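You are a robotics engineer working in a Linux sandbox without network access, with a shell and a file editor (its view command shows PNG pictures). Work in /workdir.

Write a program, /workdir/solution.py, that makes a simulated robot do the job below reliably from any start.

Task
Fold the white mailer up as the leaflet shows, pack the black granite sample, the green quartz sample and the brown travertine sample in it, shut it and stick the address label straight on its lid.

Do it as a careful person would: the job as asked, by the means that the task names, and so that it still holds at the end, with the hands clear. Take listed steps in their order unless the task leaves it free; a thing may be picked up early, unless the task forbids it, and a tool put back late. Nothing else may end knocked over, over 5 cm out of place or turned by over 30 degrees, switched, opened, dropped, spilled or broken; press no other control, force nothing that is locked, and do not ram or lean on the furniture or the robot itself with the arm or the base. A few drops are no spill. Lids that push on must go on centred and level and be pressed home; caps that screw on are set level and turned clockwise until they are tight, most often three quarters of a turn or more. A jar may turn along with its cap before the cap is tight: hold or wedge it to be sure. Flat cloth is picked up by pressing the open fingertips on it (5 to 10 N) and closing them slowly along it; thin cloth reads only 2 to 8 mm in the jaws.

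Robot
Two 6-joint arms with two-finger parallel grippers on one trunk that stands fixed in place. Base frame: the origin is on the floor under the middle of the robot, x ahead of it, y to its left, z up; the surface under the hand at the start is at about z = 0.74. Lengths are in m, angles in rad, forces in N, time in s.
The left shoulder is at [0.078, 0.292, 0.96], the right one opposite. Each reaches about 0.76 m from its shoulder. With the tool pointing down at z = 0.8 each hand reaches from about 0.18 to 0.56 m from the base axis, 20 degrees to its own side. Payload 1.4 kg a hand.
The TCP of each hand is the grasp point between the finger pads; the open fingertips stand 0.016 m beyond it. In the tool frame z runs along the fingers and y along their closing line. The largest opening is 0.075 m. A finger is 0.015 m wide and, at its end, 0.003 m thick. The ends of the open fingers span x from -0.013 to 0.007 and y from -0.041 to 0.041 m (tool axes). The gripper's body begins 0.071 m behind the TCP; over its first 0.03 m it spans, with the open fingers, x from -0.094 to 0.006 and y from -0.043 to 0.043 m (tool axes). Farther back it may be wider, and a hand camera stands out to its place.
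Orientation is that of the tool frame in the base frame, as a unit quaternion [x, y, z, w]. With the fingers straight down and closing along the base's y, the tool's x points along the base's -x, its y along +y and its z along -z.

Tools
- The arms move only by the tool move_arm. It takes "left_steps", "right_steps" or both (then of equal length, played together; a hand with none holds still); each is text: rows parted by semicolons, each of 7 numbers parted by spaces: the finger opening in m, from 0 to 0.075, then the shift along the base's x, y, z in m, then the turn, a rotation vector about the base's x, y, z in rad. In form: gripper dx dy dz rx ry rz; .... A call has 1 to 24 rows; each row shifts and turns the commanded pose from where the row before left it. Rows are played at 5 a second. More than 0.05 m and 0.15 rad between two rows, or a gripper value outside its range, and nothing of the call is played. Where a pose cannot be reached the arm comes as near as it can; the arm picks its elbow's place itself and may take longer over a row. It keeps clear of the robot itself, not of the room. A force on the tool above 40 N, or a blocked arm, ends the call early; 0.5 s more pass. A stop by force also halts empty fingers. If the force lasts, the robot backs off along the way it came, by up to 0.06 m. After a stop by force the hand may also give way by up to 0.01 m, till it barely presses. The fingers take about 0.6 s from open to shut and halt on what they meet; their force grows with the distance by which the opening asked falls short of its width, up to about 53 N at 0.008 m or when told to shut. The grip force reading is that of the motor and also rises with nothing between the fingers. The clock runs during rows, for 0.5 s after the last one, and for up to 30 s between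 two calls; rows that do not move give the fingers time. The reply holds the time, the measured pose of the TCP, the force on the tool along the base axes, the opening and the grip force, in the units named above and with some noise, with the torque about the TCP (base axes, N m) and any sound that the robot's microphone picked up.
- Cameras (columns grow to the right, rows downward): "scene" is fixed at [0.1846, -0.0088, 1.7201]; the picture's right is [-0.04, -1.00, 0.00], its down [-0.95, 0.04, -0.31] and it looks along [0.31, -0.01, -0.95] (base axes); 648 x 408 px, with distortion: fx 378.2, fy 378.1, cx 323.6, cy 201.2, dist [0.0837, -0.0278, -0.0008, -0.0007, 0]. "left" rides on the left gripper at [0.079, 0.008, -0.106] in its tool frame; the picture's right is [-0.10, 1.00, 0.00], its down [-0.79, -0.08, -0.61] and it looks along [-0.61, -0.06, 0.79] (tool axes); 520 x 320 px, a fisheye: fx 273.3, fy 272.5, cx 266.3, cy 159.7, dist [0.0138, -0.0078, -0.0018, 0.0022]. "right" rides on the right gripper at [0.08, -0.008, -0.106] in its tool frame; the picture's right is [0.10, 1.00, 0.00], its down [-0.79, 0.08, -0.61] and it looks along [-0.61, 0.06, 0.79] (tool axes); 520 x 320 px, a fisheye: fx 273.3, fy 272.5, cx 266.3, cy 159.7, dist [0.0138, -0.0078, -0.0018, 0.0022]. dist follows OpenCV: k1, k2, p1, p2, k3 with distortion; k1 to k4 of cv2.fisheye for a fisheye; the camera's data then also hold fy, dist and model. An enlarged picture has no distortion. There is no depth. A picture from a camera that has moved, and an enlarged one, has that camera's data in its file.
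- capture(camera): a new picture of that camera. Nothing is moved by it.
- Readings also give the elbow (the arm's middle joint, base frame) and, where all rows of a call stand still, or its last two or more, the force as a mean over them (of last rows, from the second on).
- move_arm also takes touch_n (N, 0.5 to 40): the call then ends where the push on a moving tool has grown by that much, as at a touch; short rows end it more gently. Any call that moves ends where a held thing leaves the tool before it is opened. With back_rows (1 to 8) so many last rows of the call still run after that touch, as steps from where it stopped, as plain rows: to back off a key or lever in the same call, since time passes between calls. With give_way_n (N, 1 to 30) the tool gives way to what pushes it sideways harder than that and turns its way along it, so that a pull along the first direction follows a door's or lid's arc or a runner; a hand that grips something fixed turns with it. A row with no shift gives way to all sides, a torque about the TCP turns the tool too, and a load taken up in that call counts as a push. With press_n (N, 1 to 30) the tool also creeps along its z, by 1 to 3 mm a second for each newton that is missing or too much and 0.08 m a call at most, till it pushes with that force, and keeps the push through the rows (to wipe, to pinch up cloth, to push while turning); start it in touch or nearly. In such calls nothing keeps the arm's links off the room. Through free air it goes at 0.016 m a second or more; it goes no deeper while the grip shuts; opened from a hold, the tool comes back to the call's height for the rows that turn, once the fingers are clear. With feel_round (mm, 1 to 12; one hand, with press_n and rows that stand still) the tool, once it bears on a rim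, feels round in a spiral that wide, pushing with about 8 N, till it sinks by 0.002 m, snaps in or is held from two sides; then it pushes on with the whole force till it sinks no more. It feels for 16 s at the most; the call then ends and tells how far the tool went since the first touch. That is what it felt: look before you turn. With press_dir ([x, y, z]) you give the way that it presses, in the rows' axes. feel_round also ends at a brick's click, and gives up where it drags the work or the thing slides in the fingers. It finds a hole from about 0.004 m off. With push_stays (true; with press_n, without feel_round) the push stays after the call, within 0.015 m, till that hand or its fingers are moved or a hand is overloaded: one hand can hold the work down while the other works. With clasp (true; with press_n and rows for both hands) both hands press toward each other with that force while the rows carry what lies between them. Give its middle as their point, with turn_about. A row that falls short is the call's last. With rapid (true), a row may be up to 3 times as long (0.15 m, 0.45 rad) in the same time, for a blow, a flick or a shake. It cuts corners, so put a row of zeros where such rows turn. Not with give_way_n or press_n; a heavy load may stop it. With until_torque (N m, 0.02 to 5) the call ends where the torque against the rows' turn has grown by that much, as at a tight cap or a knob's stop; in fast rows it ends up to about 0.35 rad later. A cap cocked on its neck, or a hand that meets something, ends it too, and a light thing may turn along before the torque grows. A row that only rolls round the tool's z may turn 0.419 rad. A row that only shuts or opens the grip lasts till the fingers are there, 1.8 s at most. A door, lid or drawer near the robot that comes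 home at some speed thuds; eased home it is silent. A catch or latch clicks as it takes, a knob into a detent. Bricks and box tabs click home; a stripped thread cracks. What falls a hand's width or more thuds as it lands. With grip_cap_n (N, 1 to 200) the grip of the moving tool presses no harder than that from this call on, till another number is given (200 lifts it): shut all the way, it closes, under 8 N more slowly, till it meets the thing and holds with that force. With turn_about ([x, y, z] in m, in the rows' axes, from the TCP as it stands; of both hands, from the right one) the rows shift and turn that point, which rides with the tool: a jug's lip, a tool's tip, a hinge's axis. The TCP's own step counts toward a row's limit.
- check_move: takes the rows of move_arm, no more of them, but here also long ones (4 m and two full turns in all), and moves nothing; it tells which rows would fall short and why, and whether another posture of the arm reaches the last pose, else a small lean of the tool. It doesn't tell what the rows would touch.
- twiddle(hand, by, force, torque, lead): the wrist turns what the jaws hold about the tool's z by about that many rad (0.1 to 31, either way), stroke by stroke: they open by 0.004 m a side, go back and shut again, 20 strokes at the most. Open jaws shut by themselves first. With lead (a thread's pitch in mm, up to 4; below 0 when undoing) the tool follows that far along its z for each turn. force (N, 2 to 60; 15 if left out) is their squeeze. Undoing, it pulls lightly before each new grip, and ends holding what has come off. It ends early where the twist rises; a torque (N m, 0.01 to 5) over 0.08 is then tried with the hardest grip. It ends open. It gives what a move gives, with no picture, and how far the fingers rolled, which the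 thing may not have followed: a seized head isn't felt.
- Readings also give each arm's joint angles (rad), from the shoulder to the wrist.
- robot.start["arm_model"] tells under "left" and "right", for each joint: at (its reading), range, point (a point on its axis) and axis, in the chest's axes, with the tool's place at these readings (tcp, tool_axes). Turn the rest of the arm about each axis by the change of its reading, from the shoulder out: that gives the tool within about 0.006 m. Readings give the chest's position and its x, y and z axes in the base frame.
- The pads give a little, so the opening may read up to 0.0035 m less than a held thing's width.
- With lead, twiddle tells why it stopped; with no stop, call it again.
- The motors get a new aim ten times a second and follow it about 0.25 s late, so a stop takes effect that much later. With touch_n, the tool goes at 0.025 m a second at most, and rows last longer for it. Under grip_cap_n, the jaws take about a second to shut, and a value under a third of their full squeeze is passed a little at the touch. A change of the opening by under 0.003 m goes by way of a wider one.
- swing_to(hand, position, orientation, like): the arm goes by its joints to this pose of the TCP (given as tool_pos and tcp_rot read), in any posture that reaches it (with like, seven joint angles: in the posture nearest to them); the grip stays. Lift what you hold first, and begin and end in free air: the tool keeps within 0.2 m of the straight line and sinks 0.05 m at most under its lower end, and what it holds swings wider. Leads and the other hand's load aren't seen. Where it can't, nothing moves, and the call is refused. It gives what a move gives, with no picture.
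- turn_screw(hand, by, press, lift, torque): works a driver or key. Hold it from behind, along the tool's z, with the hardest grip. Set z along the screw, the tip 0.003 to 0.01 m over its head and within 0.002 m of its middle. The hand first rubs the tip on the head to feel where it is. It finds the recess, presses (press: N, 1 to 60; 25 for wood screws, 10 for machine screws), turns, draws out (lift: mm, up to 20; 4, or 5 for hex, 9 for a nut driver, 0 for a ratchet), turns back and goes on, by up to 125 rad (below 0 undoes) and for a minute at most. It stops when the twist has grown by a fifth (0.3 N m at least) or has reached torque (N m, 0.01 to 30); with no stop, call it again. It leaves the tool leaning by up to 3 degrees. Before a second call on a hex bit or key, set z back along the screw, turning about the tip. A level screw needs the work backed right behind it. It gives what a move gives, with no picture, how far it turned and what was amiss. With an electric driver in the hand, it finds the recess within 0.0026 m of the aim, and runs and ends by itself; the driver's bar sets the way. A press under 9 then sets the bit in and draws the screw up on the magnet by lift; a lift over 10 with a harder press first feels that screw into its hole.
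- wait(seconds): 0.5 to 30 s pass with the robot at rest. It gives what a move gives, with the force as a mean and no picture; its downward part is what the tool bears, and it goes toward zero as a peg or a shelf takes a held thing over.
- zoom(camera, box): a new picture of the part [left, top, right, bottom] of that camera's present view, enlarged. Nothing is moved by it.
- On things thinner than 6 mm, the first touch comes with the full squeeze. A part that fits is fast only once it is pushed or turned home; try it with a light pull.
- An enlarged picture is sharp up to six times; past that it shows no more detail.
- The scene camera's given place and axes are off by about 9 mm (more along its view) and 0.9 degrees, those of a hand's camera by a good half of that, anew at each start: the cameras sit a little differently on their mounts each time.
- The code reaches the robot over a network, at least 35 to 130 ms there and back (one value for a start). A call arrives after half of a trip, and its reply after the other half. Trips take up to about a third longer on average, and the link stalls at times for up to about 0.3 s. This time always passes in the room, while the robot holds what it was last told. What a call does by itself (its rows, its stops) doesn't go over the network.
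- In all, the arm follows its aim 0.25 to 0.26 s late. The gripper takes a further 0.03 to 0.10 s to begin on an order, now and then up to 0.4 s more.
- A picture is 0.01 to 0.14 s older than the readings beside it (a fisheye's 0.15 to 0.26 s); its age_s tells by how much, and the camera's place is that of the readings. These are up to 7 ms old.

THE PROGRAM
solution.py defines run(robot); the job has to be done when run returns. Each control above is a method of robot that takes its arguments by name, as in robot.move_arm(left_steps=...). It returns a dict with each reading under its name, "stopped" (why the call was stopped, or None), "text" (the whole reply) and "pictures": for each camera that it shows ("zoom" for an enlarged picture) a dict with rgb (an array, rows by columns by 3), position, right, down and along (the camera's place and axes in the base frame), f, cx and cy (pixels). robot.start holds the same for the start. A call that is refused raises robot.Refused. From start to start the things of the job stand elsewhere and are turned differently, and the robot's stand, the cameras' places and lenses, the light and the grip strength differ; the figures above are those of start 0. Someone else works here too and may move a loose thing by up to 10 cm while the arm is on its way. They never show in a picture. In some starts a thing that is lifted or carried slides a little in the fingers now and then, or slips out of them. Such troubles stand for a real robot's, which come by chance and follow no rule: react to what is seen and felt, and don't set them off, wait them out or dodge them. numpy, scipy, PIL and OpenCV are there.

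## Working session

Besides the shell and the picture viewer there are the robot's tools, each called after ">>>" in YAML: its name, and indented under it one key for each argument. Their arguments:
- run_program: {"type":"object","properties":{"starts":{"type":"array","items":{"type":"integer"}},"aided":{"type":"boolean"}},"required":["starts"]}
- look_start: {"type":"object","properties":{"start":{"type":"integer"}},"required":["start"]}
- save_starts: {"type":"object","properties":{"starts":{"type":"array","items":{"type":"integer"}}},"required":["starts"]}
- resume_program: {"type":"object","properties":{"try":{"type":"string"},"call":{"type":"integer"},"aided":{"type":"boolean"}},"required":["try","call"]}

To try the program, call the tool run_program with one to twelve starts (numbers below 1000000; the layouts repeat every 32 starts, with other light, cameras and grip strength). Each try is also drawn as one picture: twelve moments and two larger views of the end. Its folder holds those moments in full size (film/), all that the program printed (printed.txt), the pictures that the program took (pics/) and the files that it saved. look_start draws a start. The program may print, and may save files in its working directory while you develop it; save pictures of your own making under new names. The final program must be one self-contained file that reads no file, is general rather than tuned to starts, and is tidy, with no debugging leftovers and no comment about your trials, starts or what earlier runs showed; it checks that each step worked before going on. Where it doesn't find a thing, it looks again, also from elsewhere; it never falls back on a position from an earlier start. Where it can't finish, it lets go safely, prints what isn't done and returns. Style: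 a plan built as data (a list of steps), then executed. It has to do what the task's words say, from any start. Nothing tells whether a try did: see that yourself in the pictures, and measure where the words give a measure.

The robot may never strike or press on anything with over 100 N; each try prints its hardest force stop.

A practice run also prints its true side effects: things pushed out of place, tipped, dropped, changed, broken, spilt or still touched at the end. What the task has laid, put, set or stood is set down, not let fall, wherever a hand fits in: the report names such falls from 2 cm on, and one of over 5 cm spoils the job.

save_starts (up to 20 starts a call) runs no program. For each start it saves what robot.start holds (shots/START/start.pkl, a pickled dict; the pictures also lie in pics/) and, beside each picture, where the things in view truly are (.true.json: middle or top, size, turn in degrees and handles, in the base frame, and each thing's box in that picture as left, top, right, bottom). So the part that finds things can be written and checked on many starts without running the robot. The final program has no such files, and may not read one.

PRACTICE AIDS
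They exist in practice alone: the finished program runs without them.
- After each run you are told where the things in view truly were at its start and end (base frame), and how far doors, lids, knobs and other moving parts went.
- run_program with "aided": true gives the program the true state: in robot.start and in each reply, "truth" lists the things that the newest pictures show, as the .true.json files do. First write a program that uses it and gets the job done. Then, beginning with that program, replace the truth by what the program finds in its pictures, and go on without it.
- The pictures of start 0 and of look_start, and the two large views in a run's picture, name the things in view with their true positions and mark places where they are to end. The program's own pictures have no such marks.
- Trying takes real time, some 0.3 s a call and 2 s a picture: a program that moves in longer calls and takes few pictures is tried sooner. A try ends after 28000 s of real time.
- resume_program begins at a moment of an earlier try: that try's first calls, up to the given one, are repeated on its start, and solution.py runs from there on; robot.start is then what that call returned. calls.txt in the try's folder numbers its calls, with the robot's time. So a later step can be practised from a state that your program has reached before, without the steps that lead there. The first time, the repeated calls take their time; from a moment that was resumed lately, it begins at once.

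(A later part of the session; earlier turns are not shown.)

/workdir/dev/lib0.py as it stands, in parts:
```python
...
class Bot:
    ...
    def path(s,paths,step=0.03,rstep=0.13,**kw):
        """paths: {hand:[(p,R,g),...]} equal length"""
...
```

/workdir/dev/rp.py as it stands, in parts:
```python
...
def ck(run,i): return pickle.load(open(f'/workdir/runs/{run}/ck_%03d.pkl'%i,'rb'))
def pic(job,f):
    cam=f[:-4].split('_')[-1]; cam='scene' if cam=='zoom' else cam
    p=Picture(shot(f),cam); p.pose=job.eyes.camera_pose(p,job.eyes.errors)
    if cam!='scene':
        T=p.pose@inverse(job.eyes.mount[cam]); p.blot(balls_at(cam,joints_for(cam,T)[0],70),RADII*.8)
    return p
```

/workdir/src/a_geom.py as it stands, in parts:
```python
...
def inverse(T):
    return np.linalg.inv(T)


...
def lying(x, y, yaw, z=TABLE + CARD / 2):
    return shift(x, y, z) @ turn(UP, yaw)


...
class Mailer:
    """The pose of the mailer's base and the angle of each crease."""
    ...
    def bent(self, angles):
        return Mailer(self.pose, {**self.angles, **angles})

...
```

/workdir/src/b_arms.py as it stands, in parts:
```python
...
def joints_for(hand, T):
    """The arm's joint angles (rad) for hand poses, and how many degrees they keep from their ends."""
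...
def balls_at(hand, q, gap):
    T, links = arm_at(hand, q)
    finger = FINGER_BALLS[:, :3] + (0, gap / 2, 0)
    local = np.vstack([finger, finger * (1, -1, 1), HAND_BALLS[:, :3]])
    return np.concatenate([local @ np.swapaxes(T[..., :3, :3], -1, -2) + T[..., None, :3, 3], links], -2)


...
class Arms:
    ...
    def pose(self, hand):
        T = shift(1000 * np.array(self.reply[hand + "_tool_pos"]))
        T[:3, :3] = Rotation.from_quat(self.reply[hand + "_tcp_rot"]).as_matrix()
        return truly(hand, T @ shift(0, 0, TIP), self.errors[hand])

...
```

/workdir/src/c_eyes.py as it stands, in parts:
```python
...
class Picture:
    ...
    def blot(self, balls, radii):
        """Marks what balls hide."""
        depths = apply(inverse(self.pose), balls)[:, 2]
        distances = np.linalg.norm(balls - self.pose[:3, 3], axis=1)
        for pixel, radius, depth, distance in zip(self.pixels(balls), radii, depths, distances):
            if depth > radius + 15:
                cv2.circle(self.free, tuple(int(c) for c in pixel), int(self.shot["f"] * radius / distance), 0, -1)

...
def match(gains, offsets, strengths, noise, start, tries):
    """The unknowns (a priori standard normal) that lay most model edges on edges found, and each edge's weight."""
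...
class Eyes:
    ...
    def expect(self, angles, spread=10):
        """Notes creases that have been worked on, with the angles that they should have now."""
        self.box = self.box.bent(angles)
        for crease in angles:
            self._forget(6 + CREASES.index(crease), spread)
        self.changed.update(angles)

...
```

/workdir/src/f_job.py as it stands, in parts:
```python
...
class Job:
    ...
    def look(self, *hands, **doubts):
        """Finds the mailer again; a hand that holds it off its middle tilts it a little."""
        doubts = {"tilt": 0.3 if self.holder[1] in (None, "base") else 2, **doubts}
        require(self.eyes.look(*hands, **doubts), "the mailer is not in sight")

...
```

```bash
cd /workdir; cat lg.sh; cat dev/bx.py; for s in 0 1 3 4 10; do echo "--- $s"; grep -n -E "ck 5|== 5|TROUBLE" runs/094_start$s/log.txt | cut -c1-200; done; nproc
```

```text
#!/bin/bash
# lg.sh [run number] [start] [tail lines]; V=1 also shows traced moves
N=${1:-$(ls /workdir/runs | tail -1 | cut -c1-3)}
for R in /workdir/runs/${N}_start${2:-*}; do echo "#### ${R##*/}"; if [ -n "$V" ]; then cat $R/log.txt; else grep -v '^\[[0-9 s]*\]   ' $R/log.txt | grep -v '\] ck '; fi | tail -n ${3:-400} | cut -c1-${W:-200}; done; date
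"""bx.py run start from to : compact trace with hand positions in the true box frame"""
import sys,re,numpy as np
run,st,a,b=sys.argv[1:5]; B=None; last=''; pend=[]
def nums(s): return [float(x) for x in s.split()]
for l in open(f'/workdir/runs/{run}_start{st}/log.txt'):
    m=re.match(r'\[(\d+) (\d+)s\] (.*)',l)
    if not m: continue
    n=int(m[1]); t=m[3]; show=int(a)<=n<=int(b)
    h=re.match(r'\s+([LR]) \((.*?)\) d \((.*?)\) F \((.*?)\) g(.*)',t); T=re.match(r'\s+T\s+\((.*?)\) \((.*?)\) ?(.*)',t)
    if h: pend.append(h); continue
    if T:
        p=np.array(nums(T[1])); e=nums(T[2]); y=np.radians(e[0]); Rm=np.array([[np.cos(y),np.sin(y),0],[-np.sin(y),np.cos(y),0],[0,0,1]]); f=lambda v:' '.join('%d'%round(x) for x in v)
        s=' '.join('%s(%s) d(%s) F(%s) g%s'%(h[1],f(Rm@(np.array(nums(h[2]))-[p[0],p[1],741.5])),f(np.r_[Rm@nums(h[3])[:3],np.linalg.norm(nums(h[3])[3:])]),f(Rm@nums(h[4])),h[5].replace('.0','')) for h in pend); pend=[]
        cur=dict(x.rstrip('?').split('=') for x in T[3].split()); cur['P']=T[1]+' '+T[2]
        if show:
            ch=[k+'='+v for k,v in cur.items() if not last or (k=='P' and np.abs(np.array(nums(v))-nums(last['P'])).max()>1.5) or (k!='P' and abs(float(v)-float(last.get(k,0)))>1.5)]
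            print(n,s,'|',*ch); last={**cur,**({k:last[k] for k in cur if k in last and k+'='+cur[k] not in ch} if last else {})}
    elif show and not t.startswith('ck'): print(n,re.sub(r'\) [a-zA-Z=0-9 -]+\| err',') err',t)[:150])
--- 0
216:[178 328s] ck 50
217:[178 328s] == 50 raise_side right
242:[195 362s] ck 51
243:[195 362s] == 51 lock_side right
315:[235 427s] TROUBLE the right side has not clicked home lock_side:302 require:11
332:[243 440s] == 50 raise_side right
333:[243 440s] == 51 lock_side right
362:[260 472s] TROUBLE the right hand has missed the back ear lock_side:288 brace_walls:272 require:11
--- 1
225:[179 315s] TROUBLE the right front ear has not stayed in fold_ear:202 require:11
285:[217 392s] ck 50
286:[217 392s] == 50 raise_side right
311:[234 426s] ck 51
312:[234 426s] == 51 lock_side right
368:[266 477s] TROUBLE stopped in row 4 (right hand): the force on the tool passed its limit at 46 N (the readings are from after the lock_side:294 go:248 move:46 move:225
383:[273 491s] == 50 raise_side right
384:[273 491s] == 51 lock_side right
426:[300 538s] TROUBLE the mailer is not in sight lock_side:289 approach:61 look:54 require:11
--- 3
270:[207 353s] ck 50
271:[207 353s] == 50 raise_side right
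296:[224 386s] ck 51
297:[224 386s] == 51 lock_side right
334:[245 418s] TROUBLE stopped in row 8 (left hand): the force on the tool passed its limit at 42 N (the readings are from after the  lock_side:288 brace_walls:275 press:285 go:248 move:46 move:225
351:[253 433s] == 50 raise_side right
352:[253 433s] == 51 lock_side right
408:[285 493s] TROUBLE stopped in row 2 (right hand): the force on the tool passed its limit at 42 N (the readings are from after the lock_side:294 go:248 move:46 move:225
--- 4
418:[292 455s] ck 50
419:[292 455s] == 50 raise_side right
444:[309 488s] ck 51
445:[309 488s] == 51 lock_side right
482:[330 520s] TROUBLE stopped in row 5 (left hand): the force on the tool passed its limit at 43 N (the readings are from after the  lock_side:288 brace_walls:275 press:285 go:248 move:46 move:225
499:[338 537s] == 50 raise_side right
500:[338 537s] == 51 lock_side right
535:[358 577s] TROUBLE stopped in row 8 (left hand): the force on the tool passed its limit at 46 N (the readings are from after the  lock_side:288 brace_walls:275 press:285 go:248 move:46 move:225
--- 10
70:[80 111s] TROUBLE stopped in row 8 (left hand): the held thing left the tool; the commanded pose is now the measured one clear_stones:116 park_stone:107 travel:42 travel:265 go:248 move:46 move:225
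412:[284 450s] ck 50
413:[284 450s] == 50 raise_side right
438:[301 483s] ck 51
439:[301 483s] == 51 lock_side right
479:[325 517s] TROUBLE stopped in row 8 (left hand): the force on the tool passed its limit at 45 N (the readings are from after the  lock_side:288 brace_walls:275 press:285 go:248 move:46 move:225
496:[333 533s] == 50 raise_side right
497:[333 533s] == 51 lock_side right
520:[349 562s] TROUBLE the mailer is not in sight lock_side:288 brace_walls:268 approach:61 look:54 require:11
2
```

```bash
cd /workdir; python3 dev/bx.py 094 0 195 236; echo; python3 dev/bx.py 094 1 234 266; echo; python3 dev/bx.py 094 3 224 245
```

```text
195 == 51 lock_side right
196 L(-37 0 88) d(-1 0 -11 0) F(-1 -2 -1) g0 | front=72 back=66 LBE=81 LFE=82 RO=48 RT=5 RI=3 RBE=82 RFE=83 P=393 -79 742 -94 0 0
197 L(-85 3 94) d(1 1 2 0) F(-3 -1 1) g36 |
199 look l 0.74  (393 -79 -94) err (3 -0 -0)  0.2s
200 L(-85 3 92) d(0 0 1 0) F(0 0 1) g36 |
201 L(-86 2 32) d(0 0 0 0) F(-1 0 1) g36 |
202 L(-85 2 30) d(0 0 0 0) F(0 0 1) g36 |
203 L(-87 4 20) d(0 0 0 0) F(0 1 0) g36 | front=75
204 L(-84 23 20) d(1 7 -2 1) F(-4 -1 8) g36.3 | front=90 LFE=90
205 L(-85 28 18) d(2 6 -2 2) F(-5 -5 13) g36.3 | front=93 P=395 -81 742 -94 0 0
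206 L(-86 29 18) d(4 4 -2 1) F(-4 -5 10) g36.2 | P=398 -84 742 -95 0 0
207 L(-85 29 18) d(5 5 -2 1) F(-5 -5 15) g36.2 |
208 R(77 48 114) d(0 0 1 0) F(0 -2 0) g31.7 |
210 look r 0.75  (399 -84 -95) err (4 -1 0) RFE:+6? 2.9s
211 R(82 52 112) d(0 -1 0 0) F(1 -1 0) g31.7 |
212 R(82 54 52) d(0 0 0 0) F(0 0 0) g31.7 | RO=46 RFE=88
213 R(79 54 50) d(1 -1 -1 0) F(1 -2 1) g2.1 | RBE=90
214 R(80 29 44) d(2 3 2 1) F(1 1 3) g2.1 |
215 L(-81 31 18) d(5 3 1 2) F(-1 -2 14) g2.2 | back=91 LBE=89
216 L(-81 31 18) d(4 3 0 2) F(-4 -5 19) g2.2 |
217 R(79 29 42) d(0 2 1 1) F(0 1 0) g22.1 | RBE=87
218 R(79 -13 132) d(0 -1 -2 0) F(0 0 -2) g22.1 |
219 R(292 -27 106) d(0 0 0 0) F(-2 -1 0) g74.7 | P=400 -84 742 -95 0 0
221 look r 0.70  (400 -84 -95) err (3 -1 -0)  2.5s
222 R(291 -25 110) d(0 1 0 0) F(-1 -2 -1) g74.7 |
223 R(257 0 56) d(-2 1 2 1) F(-1 -2 0) g74.7 |
224 R(259 1 54) d(0 0 0 0) F(0 -1 0) g74.7 |
225 R(60 -3 68) d(2 2 0 0) F(1 3 2) g74.7 | LO=2 RO=90 RT=68 RI=22 RBE=90 RFE=90 P=402 -83 742 -94 0 0
226 R(59 0 54) d(-3 4 2 1) F(1 -1 4) g74.7 | front=91 RT=64 RI=44
227 R(57 0 42) d(-6 5 1 2) F(0 0 2) g57.9 | RI=61
228 R(63 -1 34) d(-5 5 1 1) F(1 -1 1) g46.2 | RI=76
229 R(69 -1 28) d(-4 4 0 1) F(-3 3 0) g34.4 | RT=66 RI=89
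230 R(74 -2 26) d(0 3 0 1) F(-1 2 2) g23.8 | RI=99
231 R(79 -1 26) d(-1 4 -1 1) F(-2 2 -1) g13.9 | RI=109
232 R(81 -1 26) d(1 3 -1 1) F(0 -1 0) g8.3 | RI=114
233 R(80 5 24) d(-1 -2 -2 0) F(0 -2 0) g10.9 | RT=63
234 R(81 8 14) d(0 0 0 0) F(0 2 1) g10.9 | RT=66
235 R(81 7 10) d(0 0 -4 0) F(4 -7 27) g11 | LFE=88 RT=69 RI=110
235 TROUBLE the right side has not clicked home lock_side:302 require:11
235 L(-81 30 18) d(-1 1 0 1) F(1 -2 18) g2.2 R(81 7 10) d(0 0 0 0) F(4 -7 27) g11 |

234 == 51 lock_side right
235 L(-28 -11 84) d(-6 -4 -17 2) F(0 0 -2) g0 | front=71 back=64 flap=2 LBE=82 LFE=82 RO=48 RT=2 RBE=82 RFE=82 P=421 -41 742 -91 0 0
236 L(-91 -9 92) d(-2 -1 1 1) F(1 2 -1) g36 |
238 look l 0.71  (421 -41 -91) err (-5 4 1)  0.2s
239 L(-91 -7 92) d(-1 1 0 1) F(0 2 0) g36 |
240 L(-91 -7 34) d(0 1 2 1) F(1 0 1) g36 |
241 L(-90 -7 30) d(1 1 0 0) F(0 0 1) g36 |
242 L(-90 -5 22) d(0 0 0 0) F(0 1 0) g36 | front=74
243 L(-86 14 20) d(1 6 -2 2) F(-4 -3 9) g36.2 | front=89 LFE=89
244 L(-88 21 20) d(1 6 -3 2) F(-3 -4 13) g36.2 | front=93 P=422 -43 742 -91 0 0
245 L(-88 20 18) d(4 4 -3 1) F(-4 -7 16) g36.2 | P=426 -45 742 -92 0 0
246 L(-87 22 18) d(4 5 -2 1) F(-4 -5 14) g36.2 |
247 R(73 42 114) d(-1 -1 0 0) F(3 -3 -1) g31.8 |
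249 look r 0.76  (426 -45 -92) err (-5 4 1)  3.0s
250 R(78 48 112) d(1 1 -1 0) F(2 -3 0) g31.8 |
251 R(77 49 54) d(1 1 1 0) F(0 0 1) g31.8 | RO=46 RFE=88
252 R(73 47 52) d(1 0 0 0) F(1 -2 2) g2 | RBE=89
253 R(73 23 46) d(1 5 3 1) F(1 1 2) g2 | back=90
254 L(-86 22 20) d(3 3 0 1) F(-3 -2 15) g2.2 | LBE=90 LFE=91 P=428 -46 742 -92 0 0
255 L(-86 22 18) d(3 3 0 1) F(-2 -3 18) g2.2 |
256 R(74 20 44) d(1 2 2 1) F(0 1 1) g22 | RBE=86
257 R(73 -20 134) d(0 3 -1 1) F(0 1 -2) g22 |
258 R(287 -40 106) d(1 -2 -1 0) F(-2 -2 1) g74.8 |
260 look r 0.62  (428 -46 -91) err (-5 5 0)  2.6s
261 R(285 -35 110) d(-1 1 0 0) F(0 -2 0) g74.8 |
262 R(251 -8 56) d(-3 3 1 0) F(1 0 0) g74.8 |
263 R(254 -13 52) d(0 -2 -2 0) F(0 2 0) g74.8 |
264 R(55 -13 68) d(3 -2 0 0) F(1 1 3) g74.6 | RO=90 RT=68 RI=22 RBE=90 RFE=90
265 R(57 -14 64) d(-2 2 11 2) F(12 -7 24) g74.2 | LFE=88 RI=25 P=432 -43 742 -89 0 0
266 R(49 -14 70) d(0 0 0 0) F(5 -3 15) g60 | RT=66 P=434 -42 742 -88 0 0
266 TROUBLE stopped in row 4 (right hand): the force on the tool passed its limit at 46 N (the readings are from after the lock_side:294 go:248 move:46 mo
266 L(-85 24 22) d(-5 2 3 2) F(0 1 5) g2.2 R(49 -14 70) d(0 0 0 0) F(5 -3 15) g60 |

224 == 51 lock_side right
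225 L(-14 -6 90) d(1 0 -10 1) F(0 0 -2) g0 | front=72 back=65 flap=3 LBE=83 LFE=83 RO=48 RBE=82 RFE=82 P=412 75 742 -89 0 0
226 L(-87 -4 92) d(-2 1 0 0) F(0 2 0) g36 |
228 look l 0.75  (412 75 -89) err (-4 -1 -0)  0.2s
229 L(-84 -6 94) d(1 0 1 0) F(-1 0 -1) g36 |
230 L(-84 -8 34) d(1 -2 2 0) F(0 -1 1) g36 |
231 L(-84 -6 30) d(1 1 0 0) F(1 0 2) g36 |
232 L(-85 -5 20) d(0 0 0 0) F(0 0 -2) g36 | front=77
233 L(-84 17 20) d(1 8 0 2) F(-3 -2 7) g36.3 | front=92 P=413 72 742 -88 0 0
234 L(-85 20 20) d(3 9 0 3) F(-3 -7 16) g36.3 | P=419 69 742 -88 0 0
235 L(-86 19 20) d(4 6 0 2) F(-2 -5 11) g36 | P=421 68 742 -89 0 0
236 L(-85 20 20) d(6 9 1 3) F(-2 -6 15) g36 | P=424 67 742 -89 0 0
237 R(76 36 114) d(0 1 1 0) F(2 -2 0) g31.6 |
239 look r 0.81  (424 67 -89) err (-4 -2 -0) LFE:+5 3.1s
240 R(83 46 112) d(0 0 -1 0) F(2 -3 0) g31.6 |
241 R(82 45 52) d(-1 -2 -1 1) F(-1 1 0) g31.6 | RO=45 RFE=88
242 R(78 44 52) d(0 -2 -1 0) F(2 -1 0) g2.2 | RBE=90
243 R(78 20 44) d(0 3 1 1) F(1 0 1) g1.9 | back=90
244 L(-81 19 20) d(3 2 1 2) F(1 0 10) g2.2 | LBE=89 LFE=90 P=426 68 742 -90 0 0
245 L(-80 19 22) d(0 0 0 0) F(-1 -2 8) g2.2 |
245 TROUBLE stopped in row 8 (left hand): the force on the tool passed its limit at 42 N (the readings are from after the  lock_side:288 brace_walls:275 p
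245 L(-80 19 22) d(0 0 0 0) F(-1 -2 8) g2.2 R(79 21 46) d(-2 4 3 1) F(-1 1 0) g1.9 |
```

```bash
cd /workdir; cut -c1-220 runs/052_start12/log.txt | head -60; cat dev/s051.py | head -60
```

```text
      ! brace:15 L body 1 LFE
   around t=304 (389 -60 742) (-88 0 0) e1 back=65 front=73 LBE=73 LFE=73 LW=-1 lid=-1 RBE=78? RFE=76? RI=1 RO=45? RT=1?
 L (387 27 773) d (-1 -0 -0) (0 -0 0) F (-1 -0 2) g35.9
      ! brace:16 L body -11 LFE L fing -1 LO
   landed t=306 (389 -60 742) (-88 0 0) e1 back=65 front=76 LBE=73 LFE=73 LW=-1 lid=-1 RBE=78? RFE=76? RI=1 RO=45? RT=1?
 L (390 27 767) d (0 0 0) (-0 0 0) F (0 -0 -0) g35.9
  landed at (2 1 9)
   drag 83 t=307 (389 -60 742) (-88 0 0) e1 back=65 front=91 LBE=73 LFE=80 LW=-1 lid=-1 RBE=78? RFE=76? RI=1 RO=45? RT=1?
 L (409 24 765) d (6 -1 -2) (-0 -2 1) F (-1 3 8) g36.2
    (-83 22 24)
      ! brace:19 L body 2 LFE
   drag 88 t=308 (390 -62 742) (-89 0 0) e1 back=64 front=93 LBE=73 LFE=80 LW=-1 lid=-1 RBE=78? RFE=76? RI=1 RO=45? RT=1?
 L (414 24 764) d (5 -0 -3) (0 -2 0) F (-6 5 16) g36.5
    (-85 26 22)
      ! brace:19 L body -0 LFE
   drag 93 t=309 (392 -63 742) (-89 0 0) e1 back=64 front=93 LBE=73 LFE=80 LW=-1 lid=-1 RBE=78? RFE=76? RI=1 RO=45? RT=1?
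 L (417 22 763) d (2 -2 -3) (-0 -1 -0) F (-7 4 14) g36.2
    (-84 27 22)
      ! brace:20 L body 1 LFE
   pressing t=312 (393 -63 742) (-89 0 0) e1 back=64 front=93 LBE=73 LFE=80 LW=-1 lid=-1 RBE=78? RFE=76? RI=1 RO=45? RT=1?
 L (418 21 763) d (0 0 0) (-0 0 0) F (-6 4 18) g36.5
   gripped ear t=318 (393 -67 742) (-91 0 0) e1 back=63 front=93? LBE=73 LFE=78 LW=-1? lid=-1? RBE=90 RFE=88 RI=1? RO=45 RT=1
 R (443 -145 794) d (-2 -4 -0) (-1 1 1) F (-3 -1 1) g2.2
   th 77 t=320 (393 -67 742) (-91 0 0) e1 back=74 front=93? LBE=73 LFE=78 LW=-1? lid=-1? RBE=90 RFE=88 RI=1? RO=45 RT=1
 R (433 -145 793) d (-1 -4 1) (-2 0 1) F (-2 -1 4) g2.2
   th 85 t=322 (394 -67 742) (-91 0 0) e1 back=82 front=93? LBE=73 LFE=78 LW=-1? lid=-1? RBE=90 RFE=88 RI=1? RO=45 RT=1
 R (428 -145 791) d (1 -4 1) (-2 -0 1) F (-2 0 7) g2.2
   th 92 t=324 (394 -67 742) (-91 0 0) e1 back=88 front=93? LBE=73 LFE=78 LW=-1? lid=-1? RBE=90 RFE=88 RI=1? RO=45 RT=1
 R (422 -145 789) d (1 -4 2) (-2 -1 0) F (-6 0 10) g2.2
   th 97 t=324 (394 -67 742) (-91 0 0) e1 back=89 front=93? LBE=73 LFE=78 LW=-1? lid=-1? RBE=90 RFE=88 RI=1? RO=45 RT=1
 R (421 -145 788) d (4 -3 4) (-2 -1 0) F (-5 -1 10) g2.2
      ! shut:22 L body 0 LFE
   shut t=326 (398 -66 742) (-92 0 0) e0 back=89 front=93? LBE=91 LFE=92 LW=-1? lid=-1? RBE=88 RFE=85 RI=1? RO=44 RT=1
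      ! shut:22 L body -4 LFE
   braced t=328 (398 -66 742) (-92 0 0) e1 back=89 front=93? LBE=91 LFE=92 LW=-1? lid=-1? RBE=88 RFE=85 RI=1? RO=44 RT=1
 L (423 10 765) d (0 0 0) (-0 0 -0) F (-2 -1 17) g2.2
   R off t=331 (400 -65 742) (-91 0 0) e0 back=89 front=90 LBE=90 LFE=91 LO=1 LW=-1 lid=-1? RBE=85? RFE=85? RI=1 RO=44? RT=1
   outside t=338 (401 -65 742) (-91 0 0) e0 back=89 front=90 LBE=90 LFE=91 LO=1 LW=-1 lid=-1? RBE=85? RFE=85? RI=1 RO=44? RT=1
 R (392 -297 806) d (0 0 0) (0 -0 0) F (2 -1 -0) g75.1
   (125, 122, 25) t=340 (401 -65 742) (-91 0 0) e1 back=89 front=90 LBE=90 LFE=91 LO=1 LW=-1 lid=-1? RBE=85? RFE=85? RI=2 RO=44? RT=2
   (88, 132, 20) t=341 (401 -65 742) (-91 0 0) e1 back=89 front=90 LBE=90 LFE=91 LO=1 LW=-1? lid=-1? RBE=85? RFE=85? RI=2 RO=85 RT=2
   (55, 125, 20) t=343 (401 -64 742) (-90 0 0) e1 back=89 front=90? LBE=90 LFE=91 LO=1 LW=-1? lid=-1? RBE=85? RFE=90 RI=13 RO=90 RT=16
   (33, 106, 20) t=344 (402 -64 742) (-90 0 0) e1 back=89? front=90? LBE=90 LFE=91 LO=1 LW=-1? lid=-1? RBE=90 RFE=90 RI=14 RO=90 RT=47
   (22, 80, 20) t=345 (402 -64 742) (-90 0 0) e1 back=89? front=90 LBE=90 LFE=91 LO=1 LW=-1? lid=-1? RBE=90 RFE=90 RI=11 RO=90 RT=78
   th 200 t=347 (402 -64 742) (-90 0 0) e1 back=89? front=90 LBE=90 LFE=91 LO=1 LW=-1? lid=-1? RBE=90 RFE=90 RI=11 RO=90 RT=99
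   th 220 t=348 (402 -64 742) (-90 0 0) e1 back=89? front=90 LBE=90 LFE=90 LO=1 LW=-1? lid=-1? RBE=90 RFE=90 RI=28 RO=90 RT=99
   th 235 t=349 (402 -64 742) (-90 0 0) e0 back=89? front=90 LBE=90 LFE=90 LO=1 LW=-1? lid=-1? RBE=90 RFE=90 RI=46 RO=90 RT=99
   th 248 t=350 (402 -64 742) (-90 0 0) e0 back=89? front=90 LBE=90 LFE=90 LO=1 LW=-1? lid=-1? RBE=90 RFE=90 RI=58 RO=90 RT=99
   th 254 t=352 (402 -64 742) (-90 0 0) e1 back=89? front=90 LBE=90 LFE=90 LO=1 LW=-1? lid=-1? RBE=90 RFE=90 RI=64 RO=90 RT=98
 R (398 -134 768) d (4 6 4) (2 -1 0) F (-2 -1 6) g25.4
   g 16 t=353 (402 -64 742) (-90 0 0) e0 back=89? front=90 LBE=90 LFE=89 LO=1 LW=-1? lid=-1? RBE=89 RFE=89 RI=78 RO=89 RT=88
 R (399 -136 767) d (2 8 5) (3 -1 0) F (-2 2 8) g21.9
   g 12 t=354 (403 -64 742) (-90 0 0) e0 back=89? front=90 LBE=90 LFE=89 LO=1 LW=-1? lid=-1? RBE=89 RFE=89 RI=79 RO=89 RT=88
 R (399 -136 767) d (2 8 5) (3 -1 0) F (1 1 7) g21.6
   g 10 t=355 (403 -63 742) (-90 0 0) e1 back=89? front=90 LBE=90 LFE=89 LO=1 LW=-1? lid=-1? RBE=89 RFE=89 RI=80 RO=89 RT=87
 R (399 -136 767) d (2 8 5) (3 -1 0) F (0 1 5) g21.3
      ! seat:27 R fing 1 RFE
   g 7 t=357 (403 -63 742) (-90 0 0) e1 back=89? front=90 LBE=90 LFE=89 LO=1 LW=-1? lid=-1? RBE=89 RFE=89 RI=80 RO=89 RT=86
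 R (399 -136 767) d (2 8 5) (3 -1 0) F (-1 0 6) g21.3
import sys; sys.path.insert(0,'/workdir/dev')
from s047 import *
from mon import monitor
def backup(D,h,w0,e0=78):
    a=D.a; M=D.M()
    def G(th,e=94,spin=0): return M.pose@tool(h,Mailer(np.eye(4),{'back':th,'right back ear':e}).point('right back ear',106,101,0),0,max(-50,-50+(92-th)*0.9),spin)
    off=hover(D,h,G(w0,(e0+90)/2),50,32); a.go(h,off@G(w0,(e0+90)/2),step=12); a.go(h,*[off@G(w0,94)]*4,gap=0,grip_cap_n=200); D.box('gripped ear'); D.hand(h)
    for th in (w0+12,85,92,97):
        a.go(h,off@G(th),step=6); D.box('th %d'%th); D.hand(h)
def brace(D,h,w0,t=45,pa=12):
    a=D.a; M=D.M()
    def G(th,dz=0,u=83):
        p=Mailer(np.eye(4),{'front':th,'right front ear':90}).point('right front ear',80+pa,-125.5,0); p[0]=u
        return M.pose@shift(0,0,dz)@tool(h,p,0,-t,0)@shift(-6,0,84)
    off=hover(D,h,G(w0,0,86),65,36,120); a.go(h,off@G(w0,15,86),step=15); D.box('around'); D.hand(h)
    a.go(h,off@G(w0,-20,86),touch_n=7); D.box('landed'); D.hand(h); print('  landed at',f1((a.pose(h)-G(w0,0,86))[:3,3]))
    S=a.aim[h]@inverse(G(w0,0,86))
    for th in (w0+10,88,93):
        a.go(h,S@G(th,0,83),step=4,press_n=10,press_dir=[0,0,-1]); D.box('drag %d'%th); D.hand(h); print('   ',f1((inverse(D.M().pose)@a.pose(h))[:3,3]))
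    a.press(h,14); D.box('pressing'); D.hand(h)
def shut(D,h):
    a=D.a; a.jaws(h,0); D.box('shut'); a.press(h,16); D.box('braced'); D.hand(h)
def seat(D,h,off):
    a=D.a; M=D.M()
    def Q(hh,t=25,v=-5): return off@M.pose@tool(h,(80,v,hh),0,-t,0)
    for g in (16,12,10,7):
        a.go(h,*[Q(23)@shift(0,0,0)]*3,gap=g); D.box('g %d'%g); D.hand(h)
```

```bash
cd /workdir; cat dev/rp.py; cat dev/n.py; ls dev | tr '\n' ' '; ls runs/094_start7 | tr '\n' ' '; ls runs/094_start7/pics | tail -20 | tr '\n' ' '; grep -v '^\[[0-9 s]*\]   ' runs/094_start7/log.txt | tail -32 | cut -c1-220
```

```text
import sys; sys.path.insert(0,'/workdir/dev')
from n import *
import os
def shot(f):
    d=json.load(open(f[:-4]+'.json')); d['rgb']=cv2.imread(f)[...,::-1].copy(); return d
def ck(run,i): return pickle.load(open(f'/workdir/runs/{run}/ck_%03d.pkl'%i,'rb'))
def pic(job,f):
    cam=f[:-4].split('_')[-1]; cam='scene' if cam=='zoom' else cam
    p=Picture(shot(f),cam); p.pose=job.eyes.camera_pose(p,job.eyes.errors)
    if cam!='scene':
        T=p.pose@inverse(job.eyes.mount[cam]); p.blot(balls_at(cam,joints_for(cam,T)[0],70),RADII*.8)
    return p
import sys,glob,pickle,json,time
for _f in sorted(glob.glob('/workdir/src/[a-y]_*.py')): exec(compile(open(_f).read(),_f,'exec'))
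np.set_printoptions(precision=1,suppress=True,linewidth=200)
_s=open('/workdir/dev/aid.py').read(); _s=_s[_s.index('NAMES='):].replace('def posed','def _posed')
exec(_s)
BOXED_={'front':85,'back':88,'right front ear':90,'right back ear':90,'left front ear':90,'left back ear':90,'right outer':90,'right top':88,'right inner':92,'left outer':90,'left top':93,'left inner':86}
def down(x,y,z): return frame((x,y,z),-UP,EY)
__pycache__ a_old.py aid.py b_old.py bx.py cal.py cal2.py cal3.py cal4.py dry.py e1.py fast.py fit.py gather.py geo.py h.py kin.py lay.py lays.py lib0.py map.py mon.py mont.py n.py ov.py plan.py rp.py s025.py s027.py s030.py s032.py s034.py s040.py s042.py s044.py s047.py s051.py s055.py s056.py s059.py s064.py s067.py s068.py s071.py s074.py s075.py s076.py s079.py s081.py s083.py see.py t1.py t2.py vt.py x1.py xp.py calls.txt ck_030.pkl ck_034.pkl ck_040.pkl film film.png keys.txt log.txt pics printed.txt solution.py 315_zoom.json 315_zoom.png 316_scene.json 316_scene.png 320_zoom.json 320_zoom.png 322_right.json 322_right.png 323_zoom.json 323_zoom.png 331_left.json 331_left.png 332_zoom.json 332_zoom.png 341_left.json 341_left.png 342_zoom.json 342_zoom.png 343_scene.json 343_scene.png [57 71s] == 32 clear_stones
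[59 79s] stone black left True (288 298) err(-1 0 -1)
[73 103s] stone green left True (441 312) err(-1 -3 -1)
[87 124s] stone brown left True (560 232) err(1 1 0)
[99 140s] == 33 slide_blank
[104 147s] look lr 0.96  (386 14 -76)  | err (-1 0 -0)  0.4s
[120 166s] look lr 0.96  (389 25 -85)  | err (-1 0 -0)  0.4s
[125 169s] look lr 0.95  (389 25 -85)  | err (-1 -0 -0)  0.4s
[141 187s] look lr 0.96  (389 28 -87)  | err (-0 0 -0)  0.4s
[146 189s] look lr 0.95  (389 28 -87)  | err (-1 0 -0)  0.4s
[162 207s] look lr 0.95  (391 28 -89)  | err (-1 0 -0)  0.4s
[167 210s] look lr 0.95  (391 28 -89)  | err (-1 0 -0)  0.4s
[183 228s] look lr 0.95  (392 29 -90)  | err (-1 -0 -0)  0.4s
[188 230s] look lr 0.95  (392 29 -90)  | err (-1 -0 -0)  0.4s
[204 249s] look lr 0.95  (393 30 -92)  | err (-1 -1 -0)  0.4s
[205 251s] ck 34
[205 251s] == 34 fold_ends
[209 256s] look l 0.96  (393 30 -92)  | err (-1 -1 -0)  0.2s
[217 264s] look r 0.89  (396 26 -92)  | err (-2 -1 -0)  0.2s
[256 375s] look r 0.81  (379 119 -89) front=76 back=61 | err (-1 -1 -0) front:+13? 1.7s
[257 378s] ck 40
[257 378s] == 40 fold_ear left front
[260 382s] look r 0.75  (379 119 -89) front=76 back=61 | err (-2 -0 -0) front:+13 0.3s
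[268 392s] look l 0.67  (379 120 -89) front=76 back=61 | err (-1 -1 -0) front:+13 0.2s
[277 411s] look l 0.83  (379 121 -89) front=74 back=57 LFE=82 | err (-1 -1 -0) LFE:-80 RO:+4 1.6s
[277 411s] TROUBLE the left front ear has not stayed in fold_ear:202 require:11
[282 422s] look  0.95  (379 121 -89) front=74 back=57 LFE=82 | err (-1 -1 -0) LFE:-78 5.8s
[282 422s] == 40 fold_ear left front
[285 433s] look r 0.80  (379 121 -89) front=74 back=57 LFE=82 | err (-2 -0 -0) LFE:-79 0.2s
[293 443s] look l 0.73  (379 121 -89) front=74 back=57 LFE=82 | err (-1 -1 -0) LFE:-80 0.2s
[302 462s] look l 0.86  (379 121 -89) front=72 back=57 LFE=84 | err (-1 -1 -0) LFE:-78 1.6s
[302 462s] TROUBLE the left front ear has not stayed in fold_ear:202 require:11
```

```bash
cd /workdir; cat runs/094_start7/pics/315_zoom.json; echo; tail -12 runs/094_start7/calls.txt | cut -c1-150; ls runs/094_start7/pics | grep png | tr '\n' ' '; sed -n '/^NAMES=/,$p' dev/aid.py | head -50
```

```text
{"position": [0.0946, -0.1442, 1.7995], "right": [0.649, -0.7608, 0.0], "down": [-0.6988, -0.5961, -0.3954], "along": [0.3008, 0.2566, -0.9185], "f": 885.2, "cx": 331.2, "cy": 194.9, "age_s": 0.075}
292 443.0 s capture
293 443.2 s zoom
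294 444.2 s move_arm
295 445.6 s move_arm
296 446.5 s move_arm
297 450.4 s move_arm
298 458.0 s wait
299 460.1 s move_arm
300 461.5 s move_arm
301 461.6 s capture
302 461.7 s zoom
303 463.4 s capture
000_left.png 000_right.png 000_scene.png 003_scene.png 004_zoom.png 005_scene.png 006_zoom.png 007_scene.png 009_left.png 010_zoom.png 013_left.png 014_zoom.png 016_left.png 017_zoom.png 020_left.png 021_zoom.png 024_left.png 025_zoom.png 027_left.png 028_zoom.png 031_left.png 032_zoom.png 036_right.png 037_zoom.png 039_right.png 040_zoom.png 043_right.png 044_zoom.png 046_right.png 047_zoom.png 050_right.png 051_zoom.png 055_right.png 056_zoom.png 058_right.png 059_zoom.png 063_zoom.png 064_scene.png 065_zoom.png 066_scene.png 069_left.png 087_left.png 104_left.png 122_left.png 123_right.png 124_zoom.png 140_left.png 141_right.png 142_zoom.png 145_left.png 146_right.png 147_zoom.png 163_left.png 164_right.png 165_zoom.png 168_left.png 169_right.png 170_zoom.png 186_left.png 187_right.png 188_zoom.png 191_left.png 192_right.png 193_zoom.png 209_left.png 210_right.png 211_zoom.png 214_left.png 215_right.png 216_zoom.png 231_left.png 232_right.png 233_zoom.png 238_left.png 239_zoom.png 246_right.png 247_zoom.png 291_right.png 292_zoom.png 295_right.png 296_zoom.png 304_left.png 305_zoom.png 314_left.png 315_zoom.png 316_scene.png 320_zoom.png 322_right.png 323_zoom.png 331_left.png 332_zoom.png 341_left.png 342_zoom.png 343_scene.png NAMES={'front wall':'front','back wall':'back','lid':'lid'}
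for s_ in SIDE: NAMES.update({s_+' outer wall':s_+' outer',s_+' wall top':s_+' top',s_+' inner wall':s_+' inner',s_+' front ear':s_+' front ear',s_+' back ear':s_+' back ear',s_+' lid wing':s_+' wing'})
MID={'base':(0,0),'front':(0,-91.3),'back':(0,91.3),'lid':(0,181),'flap':(0,266)}
for s_,k_ in SIDE.items(): MID.update({s_+' outer':(k_*121,0),s_+' top':(k_*161.8,0),s_+' inner':(k_*202,0),s_+' front ear':(k_*104,-90.2),s_+' back ear':(k_*104,90.2),s_+' wing':(k_*99.3,181)})
def pname(n):
    n=n.replace('white mailer ','')
    return NAMES.get(n,'flap' if 'flap' in n else None)
import warnings; warnings.simplefilter('ignore')
class Truth:
    def __init__(s): s.M=None; s.things={}
    def __call__(s,reply):
        T={t['name']:t for t in reply.get('truth',[])}; s.things.update(T); s.seen=set()
        m=T.get('white mailer')
        if s.M is None: s.M=Mailer(lying(*(1000*np.array(m['centre'][:2])),m['yaw']))
        A=dict(s.M.angles); obs=[]
        for n,t in T.items():
            k=pname(n)
            if k and 'now' in t: A[k]=t['now']; obs.append((k,t)); s.seen.add(k)
        M0=Mailer(np.eye(4),A); P=[];Q=[]
        def known(k): return k=='base' or (k in s.seen and known(PANELS[k][0]))
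        for k,t in obs:
            if known(k): P.append(M0.point(k,*MID[k])); Q.append(np.array(t['centre'])*1000+[0,0,0.3])
        if m and 'lid' not in s.seen and False: P.append(np.zeros(3)); Q.append(np.array(m['centre'])*1000)
        if len(P)>=3:
            P=np.array(P);Q=np.array(Q); r=Rotation.align_vectors(Q-Q.mean(0),P-P.mean(0))[0].as_matrix()
            X=np.eye(4); X[:3,:3]=r; X[:3,3]=Q.mean(0)-r@P.mean(0); s.err=np.abs(apply(X,P)-Q).max()
        else: X=s.M.pose; s.err=-1
        if m and m['centre'][2]<0.7435:
            fl=[t for k,t in obs if PANELS[k][0]=='base' and 'axis' in t]; yaw=m['yaw']
            X0=lying(*(1000*np.array(m['centre'][:2])),yaw)
            if len(P)>=3:
                a_=P[:,:2]-P[:,:2].mean(0); b_=Q[:,:2]-Q[:,:2].mean(0); y2=np.degrees(np.arctan2((a_[:,0]*b_[:,1]-a_[:,1]*b_[:,0]).sum(),(a_*b_).sum()))
                if abs(wrap(y2-yaw))<1: X0=lying(*(1000*np.array(m['centre'][:2])),y2)
            X=X0
        s.M=Mailer(X,A); return s.M
def euler(T): return Rotation.from_matrix(T[:3,:3]).as_euler('ZXY',degrees=True)
def posed(x,y,z,yaw,pitch=0,roll=0): return shift(x,y,z)@turn(UP,yaw)@turn(EX,pitch)@turn(EY,roll)
def sh(n): return ''.join(w[0] for w in n.split()).upper() if ' ' in n else n
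def f1(v,n=0): return '('+' '.join('%.*f'%(n,x) for x in v)+')'
class Dev:
    def __init__(s,robot):
        sys.stdout=open('log.txt','w',buffering=1); s.a=Arms(robot); s.T=Truth(); s.r=robot
        if 'truth' in robot.start: s.T(robot.start)
    def M(s): return s.T(s.a.reply)
    def box(s,tag=''):
        M=s.M(); snd=[l for l in s.a.reply['text'].split('\n') if 'sound' in l or 'click' in l or 'thud' in l]
        print('  ',tag,'t=%.0f'%s.a.reply.get('time_s',0),f1(M.pose[:3,3]),f1(euler(M.pose)),'e%.0f'%s.T.err,' '.join('%s=%.0f%s'%(sh(k),v,'' if k in s.T.seen else '?') for k,v in sorted(M.angles.items()) if abs(v)>0.7),*snd)
    def hand(s,h,tag='',M=None):
        a=s.a; P=a.pose(h); D=P@inverse(a.aim[h])
        print(tag,h[0].upper(),f1(P[:3,3]),'d',f1(P[:3,3]-a.aim[h][:3,3]),f1(rotvec(D)),'F',f1(a.force(h)),'g%.1f'%a.opening(h))
```

```bash
cd /workdir; cat > dev/vs.py <<'EOF'
"""vision test set from run 094: python3 vs.py [every]"""
from rp import *
import copy
LONG={sh(c):c for c in CREASES}
def cases(run):
    d='/workdir/runs/'+run; pics=sorted(f for f in glob.glob(d+'/pics/*.png') if not os.path.basename(f).startswith('000'))
    calls=[int(l.split()[0]) for l in open(d+'/calls.txt') if l.split()[-1] in('capture','zoom')]
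    at=dict(zip(calls,pics)); cur=None
    for l in open(d+'/log.txt'):
        m=re.match(r'\[(\d+) \d+s\] ck (\d+)',l)
        if m: cur=int(m[2])
        m=re.match(r'\[(\d+) \d+s\] look (\w*) [\d.]+ +\((.*?)\) (.*?)\| err \((.*?)\)(.*)',l)
        if m and cur and 'front=' in m[4]:
            n=int(m[1]); ang={LONG[k]:float(v) for k,v in (x.split('=') for x in m[4].split())}
            yield dict(run=run,n=n,ck=cur,files=[at[k] for k in range(n-len(m[2]),n+1)],pose=np.array(m[3].split(),float)+np.array(m[5].split(),float),ang=ang,stale='?' in m[6])
def setup(c):
    job=ck(c['run'],c['ck']); job=job['job']; e=job.eyes
    P=[pic(job,f) for f in c['files']]
    for p in P[:-1]:
        T=p.pose@inverse(e.mount[p.camera]); P[-1].blot(balls_at(p.camera,joints_for(p.camera,T)[0],40),RADII*1.1)
    e.take=lambda cam='scene',around=None:[p for p in P if p.camera==cam][0]
    e.search=lambda y:None
    e.box=Mailer(lying(*c['pose']),c['ang']); e.changed={}
    return e,P
if __name__=='__main__':
    k=int(sys.argv[1]); part=int(sys.argv[2]); out=[]
    C=[c for r in sorted(glob.glob('/workdir/runs/094_*')) for c in cases(os.path.basename(r))][::k]
    for i,c in list(enumerate(C))[part::2]:
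        rng=np.random.default_rng(i); e,P=setup(c); bent=[n for n,a in c['ang'].items() if a>20]
        ch=['front',bent[-1] if i%2 else bent[rng.integers(len(bent))]]
        e.expect({n:c['ang'][n]+rng.normal()*2.5 for n in bent},3); e.changed={}
        e.expect({n:c['ang'][n]+rng.choice([-8,8]) for n in ch},8)
        t=time.process_time(); ok=e.look(*[p.camera for p in P[:-1]])
        err={n:e.box.angles[n]-c['ang'][n] for n in bent}; out.append((err['front'],err['back'],err[ch[1]]))
        if not ok or max(map(abs,err.values()))>4: print(i,c['run'][9:],c['n'],ok,'%.2f'%e.support,*['%s%s:%+.0f'%(sh(n),'*'*(n in ch),v) for n,v in err.items() if abs(v)>4],'%.1fs'%(time.process_time()-t))
    out=np.abs(out); print(len(out),'median',np.median(out,0),'90%',np.percentile(out,90,axis=0),'>4',(out>4).sum(0))
EOF
cd dev; time (python3 vs.py 2 0 > /tmp/a0 & python3 vs.py 2 1 > /tmp/a1; wait); cat /tmp/a0 /tmp/a1
```

```text
4 0 164 True 0.62 LFE*:+8 3.6s
6 0 194 False 0.55 back:-6 LFE*:+11 8.0s
8 0 243 True 0.86 LFE:-6 RT:-4 RI*:+4 3.6s
16 1 207 True 0.74 LBE*:+23 LFE:+6 8.7s
28 10 316 True 0.57 front*:-13 7.1s
34 12 265 True 0.58 front*:+4 1.3s
40 3 184 True 0.64 LBE*:+19 4.2s
50 4 278 True 0.63 LFE*:+34 2.7s
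56 7 268 False 0.55 front*:+14 back:+4 3.1s
30 median [0.4 0.3 1. ] 90% [ 3.1  0.7 14.5] >4 [3 2 8]
7 0 210 True 0.62 RFE*:+6 2.7s
9 0 257 True 0.56 RFE*:-8 7.0s
19 1 260 False 0.52 9.4s
27 10 300 False 0.51 12.9s
29 10 333 True 0.90 RFE*:-8 1.3s
31 12 220 False 0.54 9.6s
41 3 197 True 0.72 RFE*:-7 2.9s
45 3 267 True 0.62 RFE*:+5 2.8s
53 4 324 True 0.62 RFE*:+9 2.6s
55 7 256 True 0.79 front*:+12 2.7s
29 median [0.5 0.2 1. ] 90% [1.3 0.8 7.2] >4 [1 0 6]
real	2m18.858s
user	4m30.950s
sys	0m0.514s
```

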